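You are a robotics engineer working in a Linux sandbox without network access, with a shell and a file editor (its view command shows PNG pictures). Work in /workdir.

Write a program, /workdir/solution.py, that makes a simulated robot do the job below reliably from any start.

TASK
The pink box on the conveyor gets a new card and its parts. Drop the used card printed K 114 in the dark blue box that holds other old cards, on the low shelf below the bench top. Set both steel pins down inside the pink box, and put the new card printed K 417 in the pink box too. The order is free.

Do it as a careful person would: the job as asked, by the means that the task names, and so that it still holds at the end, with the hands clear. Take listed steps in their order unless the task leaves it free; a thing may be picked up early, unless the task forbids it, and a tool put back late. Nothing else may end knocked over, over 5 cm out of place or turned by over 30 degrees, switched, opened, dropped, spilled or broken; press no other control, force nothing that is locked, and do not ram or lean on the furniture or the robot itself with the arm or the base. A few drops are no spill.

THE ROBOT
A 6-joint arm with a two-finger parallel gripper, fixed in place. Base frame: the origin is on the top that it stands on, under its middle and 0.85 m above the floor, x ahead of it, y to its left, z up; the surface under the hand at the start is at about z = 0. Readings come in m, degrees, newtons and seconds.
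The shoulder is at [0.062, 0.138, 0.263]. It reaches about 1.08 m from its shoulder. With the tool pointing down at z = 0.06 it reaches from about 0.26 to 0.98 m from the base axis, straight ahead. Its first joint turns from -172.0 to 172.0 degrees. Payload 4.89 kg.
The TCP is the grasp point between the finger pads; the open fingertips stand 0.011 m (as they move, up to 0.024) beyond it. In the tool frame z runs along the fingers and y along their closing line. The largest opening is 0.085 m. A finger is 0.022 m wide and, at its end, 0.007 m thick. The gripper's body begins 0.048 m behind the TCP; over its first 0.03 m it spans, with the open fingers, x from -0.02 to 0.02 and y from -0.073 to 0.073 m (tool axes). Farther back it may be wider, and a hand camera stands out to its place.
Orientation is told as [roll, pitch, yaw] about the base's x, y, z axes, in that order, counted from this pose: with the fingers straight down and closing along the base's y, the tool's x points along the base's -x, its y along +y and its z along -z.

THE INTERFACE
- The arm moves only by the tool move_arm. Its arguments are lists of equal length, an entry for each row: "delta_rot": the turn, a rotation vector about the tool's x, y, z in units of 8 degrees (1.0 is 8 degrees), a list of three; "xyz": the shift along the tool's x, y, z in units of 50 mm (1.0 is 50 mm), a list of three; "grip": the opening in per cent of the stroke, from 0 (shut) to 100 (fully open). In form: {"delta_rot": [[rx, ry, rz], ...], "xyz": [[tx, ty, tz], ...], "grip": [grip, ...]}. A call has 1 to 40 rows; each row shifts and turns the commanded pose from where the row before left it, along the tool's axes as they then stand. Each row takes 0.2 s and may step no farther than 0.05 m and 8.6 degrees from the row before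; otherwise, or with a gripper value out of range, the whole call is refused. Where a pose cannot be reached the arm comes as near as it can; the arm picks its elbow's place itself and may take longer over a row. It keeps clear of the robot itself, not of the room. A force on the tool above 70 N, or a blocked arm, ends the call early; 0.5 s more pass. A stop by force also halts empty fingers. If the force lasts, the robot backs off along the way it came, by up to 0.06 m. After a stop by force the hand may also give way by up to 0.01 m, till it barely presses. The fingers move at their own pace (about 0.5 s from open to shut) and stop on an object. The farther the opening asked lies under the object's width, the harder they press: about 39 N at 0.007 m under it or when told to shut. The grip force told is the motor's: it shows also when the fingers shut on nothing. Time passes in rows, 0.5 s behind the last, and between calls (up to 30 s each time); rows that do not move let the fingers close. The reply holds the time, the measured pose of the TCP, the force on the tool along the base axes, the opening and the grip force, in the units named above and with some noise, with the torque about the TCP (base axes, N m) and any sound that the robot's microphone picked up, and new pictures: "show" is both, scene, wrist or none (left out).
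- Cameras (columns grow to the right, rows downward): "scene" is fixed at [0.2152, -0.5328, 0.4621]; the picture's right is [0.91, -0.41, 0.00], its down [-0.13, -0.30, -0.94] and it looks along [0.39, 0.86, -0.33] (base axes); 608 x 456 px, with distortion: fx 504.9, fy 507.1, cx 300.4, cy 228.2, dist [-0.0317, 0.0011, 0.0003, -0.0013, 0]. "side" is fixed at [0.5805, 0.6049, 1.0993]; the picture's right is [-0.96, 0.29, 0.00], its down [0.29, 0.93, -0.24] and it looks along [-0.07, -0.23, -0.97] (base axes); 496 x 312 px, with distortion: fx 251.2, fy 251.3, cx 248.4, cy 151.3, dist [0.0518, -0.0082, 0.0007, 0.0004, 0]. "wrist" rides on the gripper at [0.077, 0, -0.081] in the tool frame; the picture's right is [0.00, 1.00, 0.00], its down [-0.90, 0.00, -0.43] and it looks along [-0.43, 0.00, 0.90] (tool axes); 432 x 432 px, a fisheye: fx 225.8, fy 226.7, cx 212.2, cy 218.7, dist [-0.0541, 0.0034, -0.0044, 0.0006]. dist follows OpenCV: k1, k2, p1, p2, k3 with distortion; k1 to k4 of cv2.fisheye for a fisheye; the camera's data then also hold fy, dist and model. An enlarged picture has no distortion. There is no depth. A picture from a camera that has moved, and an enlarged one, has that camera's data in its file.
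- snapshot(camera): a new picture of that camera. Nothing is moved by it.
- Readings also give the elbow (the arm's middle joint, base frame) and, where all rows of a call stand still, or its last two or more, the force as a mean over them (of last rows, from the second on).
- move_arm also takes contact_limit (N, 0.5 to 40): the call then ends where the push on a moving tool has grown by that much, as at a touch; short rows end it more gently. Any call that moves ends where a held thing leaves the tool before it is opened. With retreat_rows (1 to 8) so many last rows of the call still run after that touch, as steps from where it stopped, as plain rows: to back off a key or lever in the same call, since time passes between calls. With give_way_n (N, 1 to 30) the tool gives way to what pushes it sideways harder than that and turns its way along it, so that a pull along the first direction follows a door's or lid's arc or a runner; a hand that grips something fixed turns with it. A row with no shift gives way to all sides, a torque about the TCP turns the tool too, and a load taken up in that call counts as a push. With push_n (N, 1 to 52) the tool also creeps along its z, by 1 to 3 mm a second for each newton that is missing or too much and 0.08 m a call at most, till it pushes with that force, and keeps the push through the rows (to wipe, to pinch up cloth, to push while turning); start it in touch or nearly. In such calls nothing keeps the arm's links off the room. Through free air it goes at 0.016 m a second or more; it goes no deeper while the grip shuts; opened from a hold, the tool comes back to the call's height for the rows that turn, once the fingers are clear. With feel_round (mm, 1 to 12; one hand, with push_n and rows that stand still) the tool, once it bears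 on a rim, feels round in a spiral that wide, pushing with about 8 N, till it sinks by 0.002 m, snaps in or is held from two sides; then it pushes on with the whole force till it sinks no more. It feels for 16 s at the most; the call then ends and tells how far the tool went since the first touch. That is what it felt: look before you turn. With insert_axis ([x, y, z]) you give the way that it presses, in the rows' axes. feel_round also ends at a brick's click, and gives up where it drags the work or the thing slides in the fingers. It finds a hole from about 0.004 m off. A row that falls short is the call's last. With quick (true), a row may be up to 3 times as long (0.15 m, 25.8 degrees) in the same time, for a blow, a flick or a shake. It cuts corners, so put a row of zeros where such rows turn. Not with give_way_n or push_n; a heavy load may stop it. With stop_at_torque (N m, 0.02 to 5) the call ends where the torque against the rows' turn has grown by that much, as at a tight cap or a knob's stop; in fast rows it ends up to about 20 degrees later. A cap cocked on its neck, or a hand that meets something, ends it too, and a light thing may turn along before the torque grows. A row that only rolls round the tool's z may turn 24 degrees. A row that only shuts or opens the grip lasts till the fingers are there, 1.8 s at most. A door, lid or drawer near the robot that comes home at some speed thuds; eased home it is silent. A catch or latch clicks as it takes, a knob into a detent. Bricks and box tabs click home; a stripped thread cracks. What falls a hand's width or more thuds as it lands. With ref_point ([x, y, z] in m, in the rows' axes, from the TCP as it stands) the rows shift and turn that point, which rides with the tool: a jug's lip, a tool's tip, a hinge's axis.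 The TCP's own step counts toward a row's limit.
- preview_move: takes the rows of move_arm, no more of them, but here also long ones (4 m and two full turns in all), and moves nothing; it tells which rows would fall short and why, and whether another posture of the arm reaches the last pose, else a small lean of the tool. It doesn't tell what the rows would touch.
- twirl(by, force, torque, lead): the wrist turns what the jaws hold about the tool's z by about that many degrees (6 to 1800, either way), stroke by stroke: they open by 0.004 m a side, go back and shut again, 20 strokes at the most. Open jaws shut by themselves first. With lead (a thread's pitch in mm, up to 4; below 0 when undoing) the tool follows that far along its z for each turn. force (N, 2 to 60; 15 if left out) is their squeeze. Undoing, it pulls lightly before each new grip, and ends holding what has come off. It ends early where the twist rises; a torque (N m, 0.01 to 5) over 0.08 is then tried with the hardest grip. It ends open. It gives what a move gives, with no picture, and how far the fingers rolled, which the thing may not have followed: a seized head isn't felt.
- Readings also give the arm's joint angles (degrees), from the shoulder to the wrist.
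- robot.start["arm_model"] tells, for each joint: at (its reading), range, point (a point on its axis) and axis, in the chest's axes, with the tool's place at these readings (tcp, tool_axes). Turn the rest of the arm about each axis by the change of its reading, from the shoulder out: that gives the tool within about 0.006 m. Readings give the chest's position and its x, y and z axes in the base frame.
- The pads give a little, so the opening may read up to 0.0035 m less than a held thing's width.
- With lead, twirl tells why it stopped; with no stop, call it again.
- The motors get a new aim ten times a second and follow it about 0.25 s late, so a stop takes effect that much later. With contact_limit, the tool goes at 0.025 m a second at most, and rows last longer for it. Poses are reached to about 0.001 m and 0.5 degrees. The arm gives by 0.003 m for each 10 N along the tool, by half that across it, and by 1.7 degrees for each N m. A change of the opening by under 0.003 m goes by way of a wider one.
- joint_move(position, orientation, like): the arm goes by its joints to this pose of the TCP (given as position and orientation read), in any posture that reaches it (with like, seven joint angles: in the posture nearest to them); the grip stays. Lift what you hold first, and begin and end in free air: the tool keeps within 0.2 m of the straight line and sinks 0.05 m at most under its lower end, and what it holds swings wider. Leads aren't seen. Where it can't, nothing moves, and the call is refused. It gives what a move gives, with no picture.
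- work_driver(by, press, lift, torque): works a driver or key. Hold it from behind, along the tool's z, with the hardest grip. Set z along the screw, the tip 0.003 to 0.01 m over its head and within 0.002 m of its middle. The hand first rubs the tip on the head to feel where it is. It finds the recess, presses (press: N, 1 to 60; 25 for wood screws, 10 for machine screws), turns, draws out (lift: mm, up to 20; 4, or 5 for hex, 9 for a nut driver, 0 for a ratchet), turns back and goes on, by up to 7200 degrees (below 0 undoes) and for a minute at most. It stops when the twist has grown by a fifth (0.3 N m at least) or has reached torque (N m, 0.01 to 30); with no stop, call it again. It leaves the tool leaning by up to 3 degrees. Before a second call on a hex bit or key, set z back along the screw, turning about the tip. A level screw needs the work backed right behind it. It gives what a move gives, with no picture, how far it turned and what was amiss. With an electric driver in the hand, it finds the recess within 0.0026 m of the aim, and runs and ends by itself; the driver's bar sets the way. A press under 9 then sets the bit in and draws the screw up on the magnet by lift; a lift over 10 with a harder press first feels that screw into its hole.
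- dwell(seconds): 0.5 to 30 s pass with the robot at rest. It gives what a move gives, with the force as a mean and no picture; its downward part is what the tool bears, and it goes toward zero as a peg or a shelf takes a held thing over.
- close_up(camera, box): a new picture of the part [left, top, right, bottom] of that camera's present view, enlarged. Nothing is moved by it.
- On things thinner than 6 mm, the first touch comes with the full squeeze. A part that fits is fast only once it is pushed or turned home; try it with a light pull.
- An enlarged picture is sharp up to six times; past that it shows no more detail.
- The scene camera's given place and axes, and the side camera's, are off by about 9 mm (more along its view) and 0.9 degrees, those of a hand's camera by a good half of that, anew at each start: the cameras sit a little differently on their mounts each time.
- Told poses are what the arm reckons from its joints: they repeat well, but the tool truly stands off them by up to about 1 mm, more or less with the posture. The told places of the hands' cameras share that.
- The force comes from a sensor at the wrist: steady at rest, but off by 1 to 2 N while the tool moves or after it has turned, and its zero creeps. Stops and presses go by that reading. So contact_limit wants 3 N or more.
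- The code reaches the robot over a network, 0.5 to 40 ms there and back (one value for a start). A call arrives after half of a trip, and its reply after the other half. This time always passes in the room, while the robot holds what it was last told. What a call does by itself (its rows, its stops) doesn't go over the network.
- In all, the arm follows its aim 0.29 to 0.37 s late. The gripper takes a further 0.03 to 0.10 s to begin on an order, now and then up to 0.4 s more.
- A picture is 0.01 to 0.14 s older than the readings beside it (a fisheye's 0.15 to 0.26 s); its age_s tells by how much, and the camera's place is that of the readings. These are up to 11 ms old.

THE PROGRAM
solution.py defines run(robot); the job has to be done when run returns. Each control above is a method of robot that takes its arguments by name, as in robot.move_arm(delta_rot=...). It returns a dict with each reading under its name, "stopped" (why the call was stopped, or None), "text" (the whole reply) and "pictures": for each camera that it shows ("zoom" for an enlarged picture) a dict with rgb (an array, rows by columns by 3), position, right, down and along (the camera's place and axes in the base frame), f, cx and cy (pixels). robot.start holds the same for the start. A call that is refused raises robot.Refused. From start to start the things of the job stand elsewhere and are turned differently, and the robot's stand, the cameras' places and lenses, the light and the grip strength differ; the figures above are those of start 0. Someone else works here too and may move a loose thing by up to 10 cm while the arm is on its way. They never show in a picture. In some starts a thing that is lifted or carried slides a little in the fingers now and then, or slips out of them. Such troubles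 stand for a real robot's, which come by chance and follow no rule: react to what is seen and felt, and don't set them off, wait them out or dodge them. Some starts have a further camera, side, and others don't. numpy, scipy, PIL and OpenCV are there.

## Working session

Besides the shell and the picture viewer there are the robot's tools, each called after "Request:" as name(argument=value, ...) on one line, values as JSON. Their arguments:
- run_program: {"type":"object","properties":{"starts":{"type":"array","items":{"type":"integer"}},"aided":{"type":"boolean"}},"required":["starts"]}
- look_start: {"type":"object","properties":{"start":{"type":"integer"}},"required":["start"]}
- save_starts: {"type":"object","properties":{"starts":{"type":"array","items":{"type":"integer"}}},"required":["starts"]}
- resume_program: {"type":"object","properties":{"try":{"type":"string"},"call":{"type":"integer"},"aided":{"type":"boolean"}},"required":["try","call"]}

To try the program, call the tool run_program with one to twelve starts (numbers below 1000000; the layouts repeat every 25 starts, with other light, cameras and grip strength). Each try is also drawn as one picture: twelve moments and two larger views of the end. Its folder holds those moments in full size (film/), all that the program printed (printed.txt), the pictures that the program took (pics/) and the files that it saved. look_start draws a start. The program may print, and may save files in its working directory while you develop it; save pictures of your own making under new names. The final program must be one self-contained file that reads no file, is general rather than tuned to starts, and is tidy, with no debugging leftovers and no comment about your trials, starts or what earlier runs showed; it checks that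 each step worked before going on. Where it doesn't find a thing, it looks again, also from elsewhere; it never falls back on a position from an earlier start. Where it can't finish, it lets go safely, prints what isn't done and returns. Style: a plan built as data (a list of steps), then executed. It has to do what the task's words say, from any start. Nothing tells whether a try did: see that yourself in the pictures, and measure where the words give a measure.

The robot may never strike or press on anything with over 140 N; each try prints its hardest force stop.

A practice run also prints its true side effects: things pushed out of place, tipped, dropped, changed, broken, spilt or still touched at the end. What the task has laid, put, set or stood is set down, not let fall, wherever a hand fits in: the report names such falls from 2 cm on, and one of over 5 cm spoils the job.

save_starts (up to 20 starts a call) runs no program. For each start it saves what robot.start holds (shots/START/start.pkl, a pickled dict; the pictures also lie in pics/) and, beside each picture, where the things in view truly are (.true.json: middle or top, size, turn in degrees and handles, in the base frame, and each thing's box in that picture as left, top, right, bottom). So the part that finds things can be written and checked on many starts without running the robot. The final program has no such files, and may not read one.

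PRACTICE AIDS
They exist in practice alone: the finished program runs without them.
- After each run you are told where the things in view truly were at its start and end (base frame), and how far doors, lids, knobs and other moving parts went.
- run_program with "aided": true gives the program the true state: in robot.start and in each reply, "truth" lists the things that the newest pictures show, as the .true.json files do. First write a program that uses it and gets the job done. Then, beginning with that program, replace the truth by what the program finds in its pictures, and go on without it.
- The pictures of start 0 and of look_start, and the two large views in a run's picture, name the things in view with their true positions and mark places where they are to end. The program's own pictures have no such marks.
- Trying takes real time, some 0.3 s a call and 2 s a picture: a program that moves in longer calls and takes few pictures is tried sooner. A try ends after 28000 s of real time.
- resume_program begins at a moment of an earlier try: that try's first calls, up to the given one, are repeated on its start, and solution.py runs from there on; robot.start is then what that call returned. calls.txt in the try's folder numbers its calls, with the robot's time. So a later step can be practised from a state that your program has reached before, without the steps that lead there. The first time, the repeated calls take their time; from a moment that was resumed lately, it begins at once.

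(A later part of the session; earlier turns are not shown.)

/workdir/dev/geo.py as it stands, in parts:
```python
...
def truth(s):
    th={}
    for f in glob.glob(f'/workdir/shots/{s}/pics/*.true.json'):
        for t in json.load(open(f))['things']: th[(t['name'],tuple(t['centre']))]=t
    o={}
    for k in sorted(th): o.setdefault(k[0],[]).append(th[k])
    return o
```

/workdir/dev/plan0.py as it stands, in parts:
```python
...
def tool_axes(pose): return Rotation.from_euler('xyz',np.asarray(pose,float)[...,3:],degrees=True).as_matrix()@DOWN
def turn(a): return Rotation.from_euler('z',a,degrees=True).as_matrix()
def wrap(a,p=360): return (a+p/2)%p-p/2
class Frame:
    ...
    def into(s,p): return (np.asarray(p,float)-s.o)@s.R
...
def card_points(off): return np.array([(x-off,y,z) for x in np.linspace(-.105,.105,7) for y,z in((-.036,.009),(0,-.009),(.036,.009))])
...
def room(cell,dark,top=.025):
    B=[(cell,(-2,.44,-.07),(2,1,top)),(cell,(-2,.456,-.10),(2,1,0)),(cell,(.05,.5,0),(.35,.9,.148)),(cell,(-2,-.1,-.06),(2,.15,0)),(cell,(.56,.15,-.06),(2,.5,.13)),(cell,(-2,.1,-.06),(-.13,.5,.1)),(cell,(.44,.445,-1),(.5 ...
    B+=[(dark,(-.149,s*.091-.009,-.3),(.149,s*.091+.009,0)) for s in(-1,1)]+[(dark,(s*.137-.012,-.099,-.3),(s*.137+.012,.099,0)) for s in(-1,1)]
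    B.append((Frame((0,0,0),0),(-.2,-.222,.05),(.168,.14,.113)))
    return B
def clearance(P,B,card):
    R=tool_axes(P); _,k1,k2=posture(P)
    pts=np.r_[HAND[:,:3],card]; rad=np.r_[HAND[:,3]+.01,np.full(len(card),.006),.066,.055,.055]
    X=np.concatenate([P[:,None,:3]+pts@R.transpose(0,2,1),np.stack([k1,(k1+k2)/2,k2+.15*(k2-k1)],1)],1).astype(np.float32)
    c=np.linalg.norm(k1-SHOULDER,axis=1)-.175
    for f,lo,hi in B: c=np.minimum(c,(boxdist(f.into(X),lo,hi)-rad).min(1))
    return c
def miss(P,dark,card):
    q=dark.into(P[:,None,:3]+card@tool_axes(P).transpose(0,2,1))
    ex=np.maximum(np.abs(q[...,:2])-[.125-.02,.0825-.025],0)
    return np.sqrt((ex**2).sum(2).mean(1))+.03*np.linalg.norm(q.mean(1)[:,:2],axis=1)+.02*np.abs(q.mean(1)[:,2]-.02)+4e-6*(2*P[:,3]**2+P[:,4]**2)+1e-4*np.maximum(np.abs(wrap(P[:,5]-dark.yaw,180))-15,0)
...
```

```bash
cd /workdir && ls dev runs shots | head -100 && cat dev/geo.py && cat dev/plan0.py && cat dev/t4.py
```

```text
dev:
a.png
aided.py
b.png
base0.py
geo.py
mont.py
plan0.py
pm.py
sc0.png
sc1.png
si0.png
summ.py
t1.py
t2.py
t3.py
t4.py
wr0.png

runs:
003_start0
004_start0
005_start0
006_start0
007_start0
008_start6
008_start8
009_start0

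shots:
0
1
10
11
12
13
14
15
16
17
18
19
2
20
21
22
23
24
3
4
5
6
7
8
9
import numpy as np, cv2, pickle, json, glob
from scipy.spatial.transform import Rotation as Rot
class V:
    def __init__(s,p):
        s.rgb=p['rgb']; s.o=np.array(p['position'],float)
        s.R=Rot.from_matrix(np.column_stack([p['right'],p['down'],p['along']])).as_matrix()
        s.f=np.array([p['f'],p.get('fy',p['f'])]); s.c=np.array([p['cx'],p['cy']]); s.model=p.get('model'); s.d=p.get('dist')
    def proj(s,P):
        q=(np.asarray(P,float)-s.o)@s.R
        x,y,z=q[...,0],q[...,1],q[...,2]
        if s.model=='fisheye':
            r=np.hypot(x,y)+1e-12; t=np.arctan2(r,z); k=s.d
            td=t*(1+k[0]*t**2+k[1]*t**4+k[2]*t**6+k[3]*t**8); uv=np.stack([x,y],-1)*(td/r)[...,None]; bad=t>1.2
        else:
            zz=np.maximum(z,1e-6); a,b=x/zz,y/zz; r2=a*a+b*b; bad=(z<1e-3)|(r2>9)
            if s.model:
                k1,k2,p1,p2,k3=s.d; g=1+k1*r2+k2*r2**2+k3*r2**3; bad|=r2>2.2
                a,b=a*g+2*p1*a*b+p2*(r2+2*a*a),b*g+p1*(r2+2*b*b)+2*p2*a*b
            uv=np.stack([a,b],-1)
        return np.where(bad[...,None],-1e3,uv*s.f+s.c)
    def ray(s,uv):
        uv=np.array(uv,float).reshape(-1,1,2); K=np.array([[s.f[0],0,s.c[0]],[0,s.f[1],s.c[1]],[0,0,1]])
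        if s.model=='fisheye': n=cv2.fisheye.undistortPoints(uv,K,np.array(s.d))
        else: n=cv2.undistortPoints(uv,K,np.array(s.d) if s.model else None)
        n=np.c_[n.reshape(-1,2),np.ones(len(n))]@s.R.T
        return n/np.linalg.norm(n,axis=1,keepdims=True)
    def hit(s,uv,z,ax=2):
        d=s.ray(uv); return s.o+d*((z-s.o[ax])/d[:,ax])[:,None]
    def ortho(s,x0,x1,y0,y1,z,res=0.001,grid=0.05):
        X,Y=np.meshgrid(np.arange(x0,x1,res),np.arange(y1,y0,-res))
        uv=s.proj(np.stack([X,Y,np.full_like(X,z)],-1)).astype(np.float32)
        im=cv2.remap(s.rgb,uv[...,0],uv[...,1],cv2.INTER_LINEAR)
        if grid:
            for x in np.arange(np.ceil(x0/grid)*grid,x1,grid):
                c=int(round((x-x0)/res)); im[::4,min(c,im.shape[1]-1)]=(0,255,0); cv2.putText(im,'%.2f'%x,(c,10),0,0.35,(255,0,0))
            for y in np.arange(np.ceil(y0/grid)*grid,y1,grid):
                r=int(round((y1-y)/res)); im[min(r,im.shape[0]-1),::4]=(0,255,0); cv2.putText(im,'%.2f'%y,(0,r),0,0.35,(255,0,0))
        return im
def truth(s):
    th={}
    for f in glob.glob(f'/workdir/shots/{s}/pics/*.true.json'):
        for t in json.load(open(f))['things']: th[(t['name'],tuple(t['centre']))]=t
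    o={}
    for k in sorted(th): o.setdefault(k[0],[]).append(th[k])
    return o
import numpy as np
from scipy.spatial.transform import Rotation
DOWN=np.diag([-1.,1.,-1.])
SHOULDER=np.array([.06,0,.263])
def tool_axes(pose): return Rotation.from_euler('xyz',np.asarray(pose,float)[...,3:],degrees=True).as_matrix()@DOWN
def turn(a): return Rotation.from_euler('z',a,degrees=True).as_matrix()
def wrap(a,p=360): return (a+p/2)%p-p/2
class Frame:
    def __init__(s,o,yaw): s.o=np.array(o,float); s.yaw=yaw; s.R=turn(yaw)
    def out(s,p): return np.asarray(p,float)@s.R.T+s.o
    def into(s,p): return (np.asarray(p,float)-s.o)@s.R
def posture(P):
    z=tool_axes(P)[:,:,2]; w=P[:,:3]-.242*z; d=w-SHOULDER
    q1=np.arctan2(d[:,1],d[:,0])-np.arcsin(np.minimum(1,.134/np.hypot(d[:,0],d[:,1])))
    n=np.c_[-np.sin(q1),np.cos(q1),0*q1]
    a=np.cross(n,z); k2=w+.1*a/np.linalg.norm(a,axis=1)[:,None]; k1=k2-.127*n
    return np.degrees(q1),k1,k2
def hand_balls():
    P=[(x,y,z,r) for x in(-.006,.006) for y,z,r in((-.047,.007,.007),(.047,.007,.007),(-.042,.012,.005),(.042,.012,.005),(-.047,-.012,.007),(.047,-.012,.007))]
    P+=[(x,y,-h,.01) for x in(-.008,.008) for y in(-.06,.06) for h in np.linspace(.036,.08,4)]
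    P+=[(x,0,-h,.02) for x in(-.037,.079) for h in(.093,.108)]
    P+=[(0,0,-h,.041) for h in np.arange(.115,.27,.025)]
    return np.array(P)
HAND=hand_balls()
def card_points(off): return np.array([(x-off,y,z) for x in np.linspace(-.105,.105,7) for y,z in((-.036,.009),(0,-.009),(.036,.009))])
def boxdist(q,lo,hi):
    d=np.maximum(q-hi,lo-q); return np.sqrt((np.maximum(d,0)**2).sum(-1))+np.minimum(d.max(-1),0)
def room(cell,dark,top=.025):
    B=[(cell,(-2,.44,-.07),(2,1,top)),(cell,(-2,.456,-.10),(2,1,0)),(cell,(.05,.5,0),(.35,.9,.148)),(cell,(-2,-.1,-.06),(2,.15,0)),(cell,(.56,.15,-.06),(2,.5,.13)),(cell,(-2,.1,-.06),(-.13,.5,.1)),(cell,(.44,.445,-1),(.5,.5,0))]
    B+=[(dark,(-.149,s*.091-.009,-.3),(.149,s*.091+.009,0)) for s in(-1,1)]+[(dark,(s*.137-.012,-.099,-.3),(s*.137+.012,.099,0)) for s in(-1,1)]
    B.append((Frame((0,0,0),0),(-.2,-.222,.05),(.168,.14,.113)))
    return B
def clearance(P,B,card):
    R=tool_axes(P); _,k1,k2=posture(P)
    pts=np.r_[HAND[:,:3],card]; rad=np.r_[HAND[:,3]+.01,np.full(len(card),.006),.066,.055,.055]
    X=np.concatenate([P[:,None,:3]+pts@R.transpose(0,2,1),np.stack([k1,(k1+k2)/2,k2+.15*(k2-k1)],1)],1).astype(np.float32)
    c=np.linalg.norm(k1-SHOULDER,axis=1)-.175
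    for f,lo,hi in B: c=np.minimum(c,(boxdist(f.into(X),lo,hi)-rad).min(1))
    return c
def miss(P,dark,card):
    q=dark.into(P[:,None,:3]+card@tool_axes(P).transpose(0,2,1))
    ex=np.maximum(np.abs(q[...,:2])-[.125-.02,.0825-.025],0)
    return np.sqrt((ex**2).sum(2).mean(1))+.03*np.linalg.norm(q.mean(1)[:,:2],axis=1)+.02*np.abs(q.mean(1)[:,2]-.02)+4e-6*(2*P[:,3]**2+P[:,4]**2)+1e-4*np.maximum(np.abs(wrap(P[:,5]-dark.yaw,180))-15,0)
def line(a,b,n): return a[...,None,:]+(b-a)[...,None,:]*np.linspace(0,1,n+1)[1:,None]
def routes(cell,dark,off,rng):
    B=room(cell,dark,1); card=card_points(off); ends=[]
    for flip in(0,180):
      for z,k in((.023,.25),(.07,1)):
        o=cell.into(dark.o); mean=np.r_[cell.out([o[0],min(o[1],.36),o[2]+z]),0,0,dark.yaw+flip]; cov=np.diag([.025,.015,.025*k,15*k,15*k,15])**2
        for it in range(16):
            P=rng.multivariate_normal(mean,cov,300); P[:,3:5]=np.clip(P[:,3:5],-28,28)
            cl=clearance(P,B,card); c=miss(P,dark,card)+np.maximum(.001-cl,0)*(.5+.25*it); o=np.argsort(c)[:40]
            d=P[o]-mean; cov=.3*cov+.7*d.T@d/len(d); mean=P[o].mean(0)
        if cl[o[0]]>0: ends.append((c[o[0]],P[o[0]]))
    B=room(cell,dark)
    for c,end in sorted(ends,key=lambda e:e[0]):
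        n=500; entry=np.tile(end,(n,1)); entry[:,:3]+=np.c_[rng.normal(0,.12,n)*rng.random(n),rng.uniform(-.14,0,n),rng.uniform(-.05,.05,n).clip(0)]@cell.R.T
        entry[:,3:5]*=rng.uniform(0.2,1.2,(n,1)); entry[:,5]+=rng.normal(0,15,n)
        top=entry.copy(); top[:,2]=.22; top[:,3:5]*=rng.uniform(0,1,(n,1)); top[:,:2]+=rng.normal(0,.04,(n,2))*rng.random((n,1))
        path=np.concatenate([line(np.tile(end,(n,1)),entry,8),line(entry,top,12)],1)
        cl=clearance(path.reshape(-1,6),B,card).reshape(n,-1)
        sc=np.minimum(cl,.02).mean(1)+np.minimum(cl.min(1),.002)*5-.02*np.linalg.norm((entry-end)*[1,1,1,.002,.002,.002],axis=1); i=sc.argmax()
        if cl[i].min()>-.002: yield c,[top[i],entry[i],end],cl[i]
import sys,time; sys.path.insert(0,'dev')
from geo import truth; from plan0 import *
np.set_printoptions(suppress=True,linewidth=200)
for s in range(25):
    T=truth(s); p=T['plastic box'][0]; cell=Frame(np.r_[p['centre'][:2],0]-turn(p['yaw'])@[.2,.7,0],p['yaw']); b=T['small plastic box'][0]; dark=Frame(np.r_[b['centre'][:2],-.149],b['yaw']+90)
    t=time.time()
    for c,w,cl in routes(cell,dark,.025,np.random.default_rng(0)):
        f=lambda P:np.r_[cell.into(P[:3]).round(3),P[3:5].round(),wrap(P[5]-cell.yaw).round()].tolist()
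        q=dark.into(w[2][:3]+card_points(.025)@tool_axes(w[2]).T)
        print(s,round(c,4),'over',(np.abs(q[:,:2])-[.125,.0825]).max(0).round(3),f(w[2]),f(w[1]),cl.min().round(3),round(time.time()-t,1)); break
    else: print(s,'none')
```

```bash
cd /workdir && cat dev/aided.py && cat dev/pm.py dev/mont.py
```

```text
import pickle, numpy as np, cv2, itertools
from scipy.spatial.transform import Rotation as Rot
DOWN=np.diag([-1.,1.,-1.])
def axes(pose): return Rot.from_euler('xyz',pose[3:],degrees=True).as_matrix()@DOWN
def wrap(a,p=360): return (a+p/2)%p-p/2
def rz(a): return Rot.from_euler('z',a,degrees=True).as_matrix()
class Arm:
    def __init__(s,robot):
        s.r=robot; s.last=robot.start; s.grip=100; s.log=[]; s.pivot=np.array([0.06,0.]); s.T={}; s.note(robot.start)
    def note(s,r):
        new={}
        for t in r.get('truth',[]):
            if 'size' in t: new.setdefault(t['name'],[]).append(t)
        for k,v in new.items():
            if k in s.T and k not in('steel pin','used card','box card') and np.linalg.norm(np.array(s.T[k][0]['centre'])-v[0]['centre'])>0.004: print('MOVED',k,s.T[k][0]['centre'],v[0]['centre'],v[0]['yaw'],s.last['t'],s.last['position'])
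            s.T[k]=v
    def pose(s):
        p=np.r_[s.last['position'],s.last['orientation']]; q=s.last['joint angles']
        y=q[0]-q[6]; p[5]=y+wrap(p[5]-y); return p
    def q1(s,p):
        w=p[:3]-0.242*axes(p)[:,2]; d=w[:2]-s.pivot
        return np.degrees(np.arctan2(d[1],d[0])-np.arcsin(0.133/np.linalg.norm(d)))
    def rows(s,way,step,turn):
        P=[s.pose()]
        for w in way:
            w=np.array(w,float); q=s.q1(w); w[5]=q+wrap(w[5]-q); P.append(w)
        P=np.array(P); d=np.diff(P,axis=0)
        c=np.r_[0,np.cumsum(np.maximum(np.linalg.norm(d[:,:3],axis=1)/step,np.abs(d[:,3:]).sum(1)/turn)+1e-6)]
        n=int(np.ceil(c[-1])); v=np.convolve(np.ones(n),np.ones(3 if n>2 else 1)); u=np.r_[0,np.cumsum(v)/v.sum()]*c[-1]
        Q=np.column_stack([np.interp(u,c,P[:,i]) for i in range(6)]); xyz=[];dr=[]
        for a,b in zip(Q,Q[1:]):
            A=axes(a); xyz.append((A.T@(b-a)[:3]/0.05).tolist()); dr.append((Rot.from_matrix(A.T@axes(b)).as_rotvec(degrees=True)/8).tolist())
        return xyz,dr,P[-1]
    def go(s,*way,grip=None,step=0.045,turn=8,**kw):
        if grip is not None: s.grip=grip
        xyz,dr,end=s.rows(way,step,turn)
        for i in range(0,len(xyz),40):
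            s.last=s.r.move_arm(delta_rot=dr[i:i+40],xyz=xyz[i:i+40],grip=[s.grip]*len(xyz[i:i+40]),**kw); s.note(s.last)
            if s.last['stopped']: break
        e=s.pose()-end
        if s.last['stopped'] or np.abs(e[:3]).max()>0.005 or 'sound' in s.last['text']: print('go',s.last['t'],end.round(3),'err',e.round(3),s.last['stopped'],s.last['force'],s.last['grip_width'],s.last['grip_force'],[l for l in s.last['text'].split('\n') if 'sound' in l])
    def can(s,*way):
        xyz,dr,_=s.rows(way,0.05,15)
        return s.r.preview_move(delta_rot=dr,xyz=xyz,grip=[s.grip]*len(xyz))['text']
    def setgrip(s,g,n=2):
        s.grip=g; s.last=s.r.move_arm(delta_rot=[[0,0,0]]*n,xyz=[[0,0,0]]*n,grip=[g]*n); s.note(s.last)
    def snap(s,tag,cam='wrist',box=None):
        r=s.r.close_up(camera=cam,box=box) if box else s.r.snapshot(camera=cam)
        s.note(r); s.log.append((tag,s.pose(),s.last['grip_width'],r))
def hand_points():
    P=[(x,y,z) for x in(-.011,.011) for y in(-.053,.053) for z in(.012,-.01)]+[(x,y,.017) for x in(-.011,.011) for y in(-.046,.046)]
    P+=[(x,y,-h) for x in(-.015,.015) for y in(-.07,.07) for h in np.linspace(.027,.09,8)]
    P+=[(x,y,-h) for x in(-.055,.097) for y in(-.02,.02) for h in(.08,.1,.12)]
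    P+=[(.04*np.cos(a),.04*np.sin(a),-h) for a in np.arange(0,6.28,.5) for h in(.09,.14,.2,.28)]
    return np.array(P)
def drop_poses(bx,by,byaw,off):
    out=[];H=hand_points();C=np.array([(x-off,y,z) for x in np.linspace(-.105,.105,9) for y,z in((-.037,.009),(0,-.009),(.037,.009))])
    B=rz(byaw)[:2,:2]
    for flip,dy,lean,z in itertools.product((0,180),range(-30,31,5),(0,5,10,15,20),(-.123,-.113,-.10,-.08,-.05)):
        yaw=wrap(byaw+flip+dy-90)+90
        if not -20<yaw<200: continue
        R=Rot.from_euler('x',lean,degrees=True).as_matrix()@rz(yaw)@DOWN
        h=H@R.T+[0,0,z]; c=C@R.T+[0,0,z]; al=np.r_[h,c]
        if al[:,2].min()<-.149+.006: continue
        ymax=np.where(al[:,2]>-.078,.43-al[:,1],np.where(al[:,2]>-.106,.447-al[:,1],9)).min()
        X,Y=np.meshgrid(bx+np.arange(-.08,.081,.004),np.minimum(ymax,by+np.arange(-.04,.041,.004)))
        q=np.abs((np.stack([X,Y],-1).reshape(-1,1,2)+c[:,:2]-[bx,by])@B)
        ex=np.maximum(q-[.125-.02,.0825-.025],0); cost=np.sqrt((ex**2).sum(2).mean(1))+.03*np.linalg.norm(q[:,13],axis=1); i=cost.argmin()
        out.append((cost[i]+lean*1e-4+(z+.123)*.03,[X.flat[i],Y.flat[i],z],R,yaw,lean,(q[i]-[.125,.0825]).max(),.295-(al[:,1].max()+al[:,1].min())/2))
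    return sorted(out,key=lambda o:o[0])
def run(robot):
    a=Arm(robot)
    try: job(a)
    finally: pickle.dump(a.log,open('log.pkl','wb'))
def job(a):
    pk=a.T['plastic box'][0]; psi=pk['yaw']; Rc=rz(psi); O=np.r_[pk['centre'][:2],0]-Rc@[.2,.7,0]
    W=lambda x,y,z,yaw=0,pitch=0:np.r_[O+Rc@[x,y,z],0,pitch,yaw+psi]
    cell=lambda n,i=0:Rc.T@(np.array(a.T[n][i]['centre'])-O)
    def tell(n,tag): print(tag,a.last['t'],n,[(cell(n,i).round(3).tolist(),t['yaw']-psi,t['tilt']) for i,t in enumerate(a.T[n])],'tcp',(Rc.T@(a.pose()[:3]-O)).round(3),a.last['grip_width'],a.last['grip_force'])
    def cam(x,y,z,yaw): return W(x+.077*np.cos(np.radians(yaw)),y+.077*np.sin(np.radians(yaw)),z,yaw)
    p=a.pose();p[2]=.44
    a.go(p,cam(.2,.7,.42,0)); a.snap('pink')
    a.go(cam(.27,.32,.25,90)); a.snap('gap')
    b=cell('small plastic box')
    a.go(cam(b[0],.25,.03,90)); a.snap('dark'); a.snap('dark',box=[92,50,332,290])
    a.go(cam(.4,.3,.28,90),cam(.67,.29,.28,90)); a.snap('cards')
    a.go(cam(.67,.29,.30,-60)); a.snap('cards')
    a.go(cam(.66,.29,.24,0)); a.snap('cards'); a.snap('cards',box=[100,20,324,244])
    def pick(n,off,dy):
        for k in range(3):
            c=cell(n); yaw=wrap(a.T[n][0]['yaw']-psi,180); g=c+rz(yaw)@[-off,dy,0]
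            a.go(W(g[0],g[1],.17,yaw),grip=95); a.snap('hover')
            if np.linalg.norm(cell(n)-c)<.002: break
            tell(n,'MOVED')
        a.go(W(g[0],g[1],.129,yaw),contact_limit=4); a.setgrip(79); tell(n,'grip')
        a.go(W(g[0],g[1],.22,yaw),step=.025); a.snap('held'); tell(n,'lift')
    pick('used card',.025,-.001)
    a.go(W(.42,.3,.22,90),W(.42,.28,.05,90),step=.03,turn=6); a.snap('darkheld'); tell('used card','gap')
    b=cell('small plastic box'); 
    for cost,p,R,yaw,lean,ex,y0 in drop_poses(b[0],b[1],a.T['small plastic box'][0]['yaw']-psi+90,.025)[:40]:
        e=Rot.from_matrix(Rc@R@DOWN).as_euler('xyz',degrees=True); y0=min(y0,p[1]) if abs(np.sin(np.radians(yaw)))>.4 else min(p[1],.33)
        way=[np.r_[O+Rc@q,e] for q in([p[0],y0,.06],[p[0],y0,p[2]],p)]
        t=a.can(*way); print(round(cost,4),np.round(p,3),yaw,lean,round(ex,3),round(y0,3),t[:150])
        if 'every' in t: break
    a.go(way[0],step=.03,turn=6); a.go(way[1],step=.02); a.go(way[2],contact_limit=5); tell('used card','pre'); a.setgrip(91,4); a.snap('dropped'); tell('used card','post')
    a.go(way[1],step=.02);a.go(way[0],grip=100)
    a.go(cam(b[0],.25,.03,90)); a.snap('dark2'); a.snap('dark2',box=[92,50,332,290])
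    a.go(W(.4,.3,.22,45),W(.66,.33,.22,0))
    pick('box card',0,0)
    a.go(W(.5,.5,.24,45),W(.16,.7,.24,90),step=.03,turn=6); a.snap('pinkheld'); k=cell('plastic box'); tell('box card','over')
    a.go(W(k[0]-.04,k[1],.24,90),W(k[0]-.04,k[1],.04,90),step=.025); a.go(W(k[0]-.04,k[1],.015,90),contact_limit=3.5); a.setgrip(93)
    a.go(W(k[0]-.04,k[1],.24,90)); a.snap('laid'); tell('box card','laid')
    for j in range(2):
        a.go(W(.55,.4,.27,30),W(.76,.13,.27,0),grip=100); a.snap('tray')
        def left(): return sorted([cell('steel pin',i) for i in range(len(a.T['steel pin'])) if cell('steel pin',i)[1]<.45],key=lambda c:-c[0])[0]
        for k in range(3):
            c=left(); far=np.linalg.norm(W(*c)[:2]-a.pivot)>.87; pitch=-15 if far else 0
            a.go(W(c[0],c[1],.12,0,pitch)); a.snap('pins'); 
            if j==0: a.snap('pins',box=[122,110,302,290])
            if np.linalg.norm(left()-c)<.002: break
            tell('steel pin','MOVED')
        a.go(W(c[0],c[1]+.001,.085,0,pitch),grip=35); a.snap('pinhover')
        a.go(W(c[0],c[1]+.001,.045,0,pitch),contact_limit=4); a.setgrip(0); tell('steel pin','grip')
        a.go(W(c[0],c[1],.12,0,pitch),step=.025); a.snap('pinheld'); tell('steel pin','lift')
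        a.go(W(.76,.13,.22,0,pitch),W(.55,.4,.24,0,pitch),W(.255,.7,.24,0,pitch),step=.035); a.snap('pinkpin'); tell('steel pin','over'); k=cell('plastic box')
        x,y=k[0]+.055,k[1]+(.05 if j==0 else -.05)
        a.go(W(x,y,.22,0,pitch),W(x,y,.07,0,pitch),step=.03); a.go(W(x,y,.035,0,pitch),contact_limit=4); a.setgrip(45); tell('steel pin','set')
        a.go(W(x,y,.25,0,pitch))
    a.go(cam(.2,.7,.25,0),grip=100); a.snap('end'); a.snap('end',box=[100,20,324,244])
import sys,glob,cv2,os
sys.path.insert(0,'dev')
from mont import mont
# usage: pm.py out cols size files...
out,cols,size=sys.argv[1],int(sys.argv[2]),int(sys.argv[3])
fs=sys.argv[4:]
ims=[]
for f in fs:
    i=cv2.imread(f)[...,::-1]; k=size/max(i.shape[:2]); ims.append(cv2.resize(i,None,fx=k,fy=k,interpolation=cv2.INTER_AREA if k<1 else cv2.INTER_CUBIC))
mont(ims,cols,out,[os.path.basename(f)[:-4] if 'film.png' not in f else f.split('/')[1] for f in fs])
import pickle,sys,cv2,numpy as np
def mont(ims,cols,out,labels=None):
    h=max(i.shape[0] for i in ims);w=max(i.shape[1] for i in ims)
    rows=(len(ims)+cols-1)//cols
    M=np.zeros((rows*h,cols*w,3),np.uint8)
    for k,i in enumerate(ims):
        r,c=divmod(k,cols);M[r*h:r*h+i.shape[0],c*w:c*w+i.shape[1]]=i
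        if labels: cv2.putText(M,str(labels[k]),(c*w+4,r*h+18),0,0.6,(255,255,0),2)
    cv2.imwrite(out,M[...,::-1])
if __name__=='__main__':
    D=[pickle.load(open(f'shots/{s}/start.pkl','rb')) for s in range(25)]
    mont([d['pictures']['scene']['rgb'] for d in D[:9]],3,'dev/sc0.png',range(9))
    mont([d['pictures']['scene']['rgb'] for d in D[9:18]],3,'dev/sc1.png',range(9,18))
    mont([d['pictures']['side']['rgb'] for d in D[:16]],4,'dev/si0.png',range(16))
    mont([d['pictures']['wrist']['rgb'] for d in D[:12]],4,'dev/wr0.png',range(12))
```

View /workdir/start0/pics/000_scene.png

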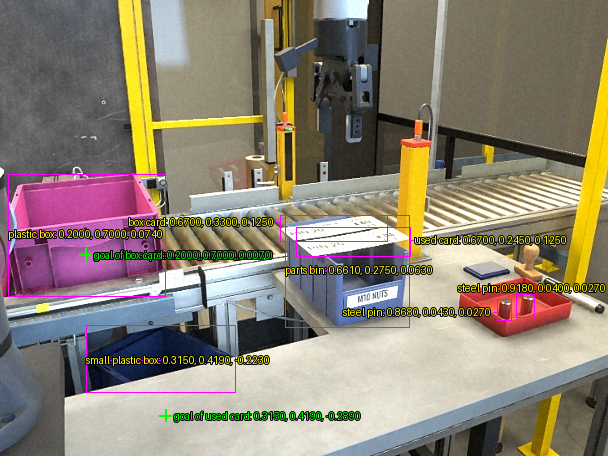

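View /workdir/start0/pics/000_side.png

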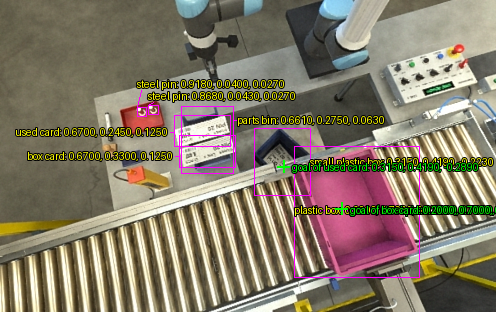

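```bash
cd /workdir && ls runs/008_start8 runs/008_start8/pics | head -80; python dev/t4.py
```

```text
runs/008_start8:
calls.txt
film
film.png
log.pkl
pics
printed.txt
solution.py

runs/008_start8/pics:
000_scene.json
000_scene.png
000_side.json
000_side.png
000_wrist.json
000_wrist.png
002_wrist.json
002_wrist.png
005_wrist.json
005_wrist.png
007_wrist.json
007_wrist.png
008_zoom.json
008_zoom.png
011_wrist.json
011_wrist.png
013_wrist.json
013_wrist.png
016_wrist.json
016_wrist.png
017_zoom.json
017_zoom.png
019_wrist.json
019_wrist.png
024_wrist.json
024_wrist.png
027_wrist.json
027_wrist.png
040_wrist.json
040_wrist.png
045_wrist.json
045_wrist.png
046_zoom.json
046_zoom.png
050_wrist.json
050_wrist.png
055_wrist.json
055_wrist.png
058_wrist.json
058_wrist.png
064_wrist.json
064_wrist.png
067_wrist.json
067_wrist.png
069_wrist.json
069_wrist.png
070_zoom.json
070_zoom.png
072_wrist.json
072_wrist.png
077_wrist.json
077_wrist.png
080_wrist.json
080_wrist.png
088_wrist.json
088_wrist.png
090_wrist.json
090_wrist.png
092_wrist.json
092_wrist.png
097_wrist.json
097_wrist.png
100_wrist.json
100_wrist.png
107_wrist.json
107_wrist.png
108_zoom.json
108_zoom.png
0 0.024 over [0.031 0.011] [0.311, 0.377, -0.099, 10.0, 17.0, -31.0] [0.317, 0.306, -0.09, 2.0, 4.0, -34.0] 0.004 4.5
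1 0.024 over [0.027 0.013] [0.324, 0.379, -0.115, -14.0, 5.0, -139.0] [0.333, 0.306, -0.079, -9.0, 3.0, -163.0] 0.003 4.0
2 0.0252 over [0.032 0.015] [0.276, 0.378, -0.098, 12.0, 16.0, -31.0] [0.269, 0.331, -0.098, 2.0, 3.0, -34.0] 0.004 4.0
3 0.0003 over [-0.02  -0.038] [0.342, 0.372, -0.126, -2.0, -0.0, 136.0] [0.338, 0.319, -0.091, -2.0, -0.0, 157.0] 0.006 2.3
4 0.0012 over [-0.02  -0.043] [0.228, 0.357, -0.072, -1.0, 1.0, 9.0] [0.292, 0.332, -0.04, -1.0, 1.0, -1.0] 0.003 2.4
5 0.0238 over [0.033 0.009] [0.32, 0.381, -0.116, 16.0, 5.0, -41.0] [0.398, 0.278, -0.069, 6.0, 2.0, -33.0] 0.003 4.1
6 0.021 over [0.011 0.   ] [0.212, 0.367, -0.077, 16.0, 19.0, 44.0] [0.344, 0.328, -0.072, 10.0, 12.0, 18.0] 0.002 2.4
7 0.0222 over [0.022 0.011] [0.269, 0.371, -0.09, 5.0, 17.0, -140.0] [0.199, 0.268, -0.09, 4.0, 15.0, -163.0] 0.004 4.0
8 0.0156 over [-0.018 -0.006] [0.254, 0.382, -0.102, 28.0, 1.0, 5.0] [0.259, 0.327, -0.07, 6.0, 0.0, 7.0] 0.005 2.4
9 0.0296 over [0.028 0.023] [0.288, 0.376, -0.066, 13.0, 28.0, -18.0] [0.304, 0.318, -0.025, 10.0, 22.0, -2.0] 0.007 4.0
10 0.0 over [-0.02  -0.046] [0.241, 0.354, -0.126, 0.0, 0.0, 22.0] [0.234, 0.315, -0.094, 0.0, 0.0, 21.0] 0.012 2.2
11 0.0 over [-0.02  -0.046] [0.243, 0.326, -0.126, -0.0, 0.0, 168.0] [0.258, 0.323, -0.105, -0.0, 0.0, 156.0] 0.018 2.3
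12 0.0 over [-0.02  -0.046] [0.34, 0.334, -0.126, 0.0, -0.0, 94.0] [0.337, 0.266, -0.091, 0.0, -0.0, 128.0] 0.007 2.5
13 0.0 over [-0.02  -0.046] [0.226, 0.326, -0.126, -0.0, -0.0, -1.0] [0.29, 0.302, -0.094, -0.0, -0.0, -11.0] 0.009 2.3
14 0.0211 over [0.011 0.009] [0.256, 0.381, -0.096, -21.0, 11.0, -154.0] [0.292, 0.333, -0.096, -6.0, 3.0, -144.0] 0.004 3.9
15 0.0005 over [-0.02  -0.031] [0.272, 0.36, -0.126, 2.0, 0.0, 13.0] [0.282, 0.319, -0.08, 1.0, 0.0, 5.0] 0.006 2.1
16 0.0002 over [-0.019 -0.046] [0.326, 0.382, -0.127, -2.0, -3.0, 116.0] [0.33, 0.292, -0.115, -1.0, -2.0, 143.0] 0.002 2.0
17 0.0022 over [-0.02  -0.025] [0.245, 0.366, -0.12, -10.0, 11.0, 176.0] [0.18, 0.35, -0.074, -5.0, 5.0, -165.0] 0.002 2.0
18 0.0012 over [-0.02  -0.046] [0.274, 0.339, -0.073, -4.0, 1.0, -2.0] [0.4, 0.299, -0.034, -4.0, 1.0, -8.0] 0.003 2.4
19 0.0004 over [-0.02  -0.034] [0.185, 0.37, -0.126, 2.0, -0.0, 40.0] [0.285, 0.314, -0.082, 1.0, -0.0, 20.0] 0.004 2.3
20 0.0 over [-0.02  -0.046] [0.273, 0.352, -0.126, -0.0, -0.0, 28.0] [0.266, 0.313, -0.094, -0.0, -0.0, 27.0] 0.016 2.3
21 0.0 over [-0.02  -0.046] [0.175, 0.351, -0.126, -2.0, 0.0, 17.0] [0.033, 0.329, -0.077, -2.0, 0.0, 22.0] 0.006 2.4
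22 0.0 over [-0.02  -0.046] [0.207, 0.35, -0.126, 0.0, -0.0, -1.0] [0.216, 0.317, -0.091, 0.0, -0.0, 4.0] 0.014 2.3
23 0.0003 over [-0.02  -0.046] [0.171, 0.335, -0.128, -3.0, -4.0, 18.0] [0.141, 0.333, -0.092, -4.0, -4.0, 18.0] 0.005 2.5
24 0.0003 over [-0.02  -0.046] [0.224, 0.351, -0.123, -1.0, 7.0, 88.0] [-0.004, 0.286, -0.106, -1.0, 8.0, 80.0] -0.001 3.2
```

```bash
cd /workdir && cat > dev/t5.py <<'E'
import sys,time; sys.path.insert(0,'dev')
from geo import truth; from plan0 import *
np.set_printoptions(suppress=True,linewidth=200,precision=3)
for s in (0,1,2,5,7,9,14):
    T=truth(s); p=T['plastic box'][0]; cell=Frame(np.r_[p['centre'][:2],0]-turn(p['yaw'])@[.2,.7,0],p['yaw']); b=T['small plastic box'][0]; dark=Frame(np.r_[b['centre'][:2],-.149],b['yaw']+90)
    print(s,cell.into(dark.o),wrap(dark.yaw-cell.yaw),cell.into(SHOULDER))
    rng=np.random.default_rng(0)
    B=room(cell,dark,1); card=card_points(.025)
    for flip in(0,180):
      for z,k in((.023,.25),(.07,1)):
        o=cell.into(dark.o); mean=np.r_[cell.out([o[0],min(o[1],.36),o[2]+z]),0,0,dark.yaw+flip]; cov=np.diag([.025,.015,.025*k,15*k,15*k,15])**2
        for it in range(16):
            P=rng.multivariate_normal(mean,cov,300); P[:,3:5]=np.clip(P[:,3:5],-28,28)
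            cl=clearance(P,B,card); c=miss(P,dark,card)+np.maximum(.001-cl,0)*(.5+.25*it); o=np.argsort(c)[:40]
            d=P[o]-mean; cov=.3*cov+.7*d.T@d/len(d); mean=P[o].mean(0)
        q=dark.into(P[o[0]][:3]+card@tool_axes(P[o[0]]).T)
        print('  ',flip,z,c[o[0]].round(4),cl[o[0]].round(4),cell.into(P[o[0]][:3]),P[o[0]][3:5],wrap(P[o[0]][5]-cell.yaw).round(),(np.abs(q[:,:2])-[.125,.0825]).max(0))
E
python dev/t5.py
```

```text
0 [ 0.315  0.419 -0.149] -61.0 [0.06  0.    0.263]
   0 0.023 0.0247 0.0014 [ 0.302  0.377 -0.115] [11.457  5.811] -40.0 [0.037 0.01 ]
   0 0.07 0.024 0.0011 [ 0.311  0.377 -0.099] [10.323 16.814] -31.0 [0.031 0.011]
   180 0.023 0.0009 0.0011 [ 0.32   0.393 -0.139] [ -2.52  -10.094] 119.0 [-0.02  -0.038]
   180 0.07 0.0009 0.0013 [ 0.32   0.394 -0.14 ] [ -2.788 -10.258] 119.0 [-0.02  -0.038]
1 [ 0.312  0.414 -0.149] -99.0 [0.043 0.042 0.263]
   0 0.023 0.024 0.001 [ 0.324  0.379 -0.115] [-13.503   4.794] -139.0 [0.027 0.013]
   0 0.07 0.0247 0.0015 [ 0.326  0.373 -0.094] [-2.535 16.831] -144.0 [0.025 0.02 ]
   180 0.023 0.0006 0.001 [ 0.308  0.39  -0.14 ] [  1.004 -10.405] 81.0 [-0.02  -0.046]
   180 0.07 0.0006 0.001 [ 0.309  0.39  -0.14 ] [  1.09  -10.368] 81.0 [-0.02  -0.046]
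2 [ 0.283  0.423 -0.149] 121.0 [0.043 0.042 0.263]
   0 0.023 0.0012 0.001 [ 0.286  0.395 -0.142] [ -1.952 -11.769] 120.0 [-0.02  -0.034]
   0 0.07 0.0012 0.0011 [ 0.284  0.394 -0.142] [ -1.742 -11.263] 121.0 [-0.02  -0.032]
   180 0.023 0.0252 0.001 [ 0.276  0.378 -0.098] [11.847 16.442] -31.0 [0.032 0.015]
   180 0.07 0.0253 0.0011 [ 0.276  0.378 -0.1  ] [13.051 15.479] -30.0 [0.032 0.015]
5 [ 0.334  0.418 -0.149] 113.0 [0.06  0.    0.263]
   0 0.023 0.0009 0.0011 [ 0.341  0.394 -0.141] [ -3.506 -10.966] 114.0 [-0.02  -0.043]
   0 0.07 0.0009 0.0011 [ 0.341  0.394 -0.141] [ -3.251 -11.051] 114.0 [-0.02  -0.042]
   180 0.023 0.0238 0.0011 [ 0.32   0.381 -0.116] [15.877  4.771] -41.0 [0.033 0.009]
   180 0.07 0.0241 0.001 [ 0.328  0.376 -0.098] [ 8.276 16.244] -33.0 [0.031 0.013]
7 [ 0.26   0.404 -0.149] 81.0 [0.443 0.093 0.263]
   0 0.023 0.001 0.0011 [ 0.255  0.379 -0.129] [-9.494 -5.605] 82.0 [-0.019 -0.045]
   0 0.07 0.0011 0.0011 [ 0.252  0.379 -0.129] [-8.885 -5.732] 81.0 [-0.019 -0.044]
   180 0.023 0.0222 0.0011 [ 0.269  0.371 -0.09 ] [ 4.76  17.043] -140.0 [0.022 0.011]
   180 0.07 0.024 0.001 [ 0.272  0.366 -0.07 ] [ 2.367 28.   ] -151.0 [0.008 0.016]
9 [ 0.287  0.433 -0.149] 125.0 [0.05  0.11  0.263]
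   0 0.023 0.0193 0.0011 [ 0.306  0.368 -0.12 ] [17.047 -1.86 ] 105.0 [0.025 0.001]
   0 0.07 0.0054 0.001 [ 0.295  0.4   -0.169] [ 11.021 -23.643] 129.0 [-0.017 -0.024]
   180 0.023 0.0381 0.0014 [ 0.276  0.363 -0.088] [-13.466  19.611] -42.0 [0.054 0.019]
   180 0.07 0.0296 0.0011 [ 0.288  0.376 -0.066] [13.33 27.79] -18.0 [0.028 0.023]
14 [ 0.235  0.421 -0.149] 39.0 [0.06  0.    0.263]
   0 0.023 0.0031 0.0012 [ 0.223  0.393 -0.15 ] [  4.548 -13.733] 50.0 [-0.016 -0.02 ]
   0 0.07 0.003 0.0011 [ 0.222  0.392 -0.15 ] [  4.367 -13.441] 49.0 [-0.016 -0.02 ]
   180 0.023 0.0212 0.0011 [ 0.256  0.381 -0.097] [-20.932  10.125] -153.0 [0.011 0.009]
   180 0.07 0.0211 0.001 [ 0.256  0.381 -0.096] [-20.766  10.729] -154.0 [0.011 0.009]
```

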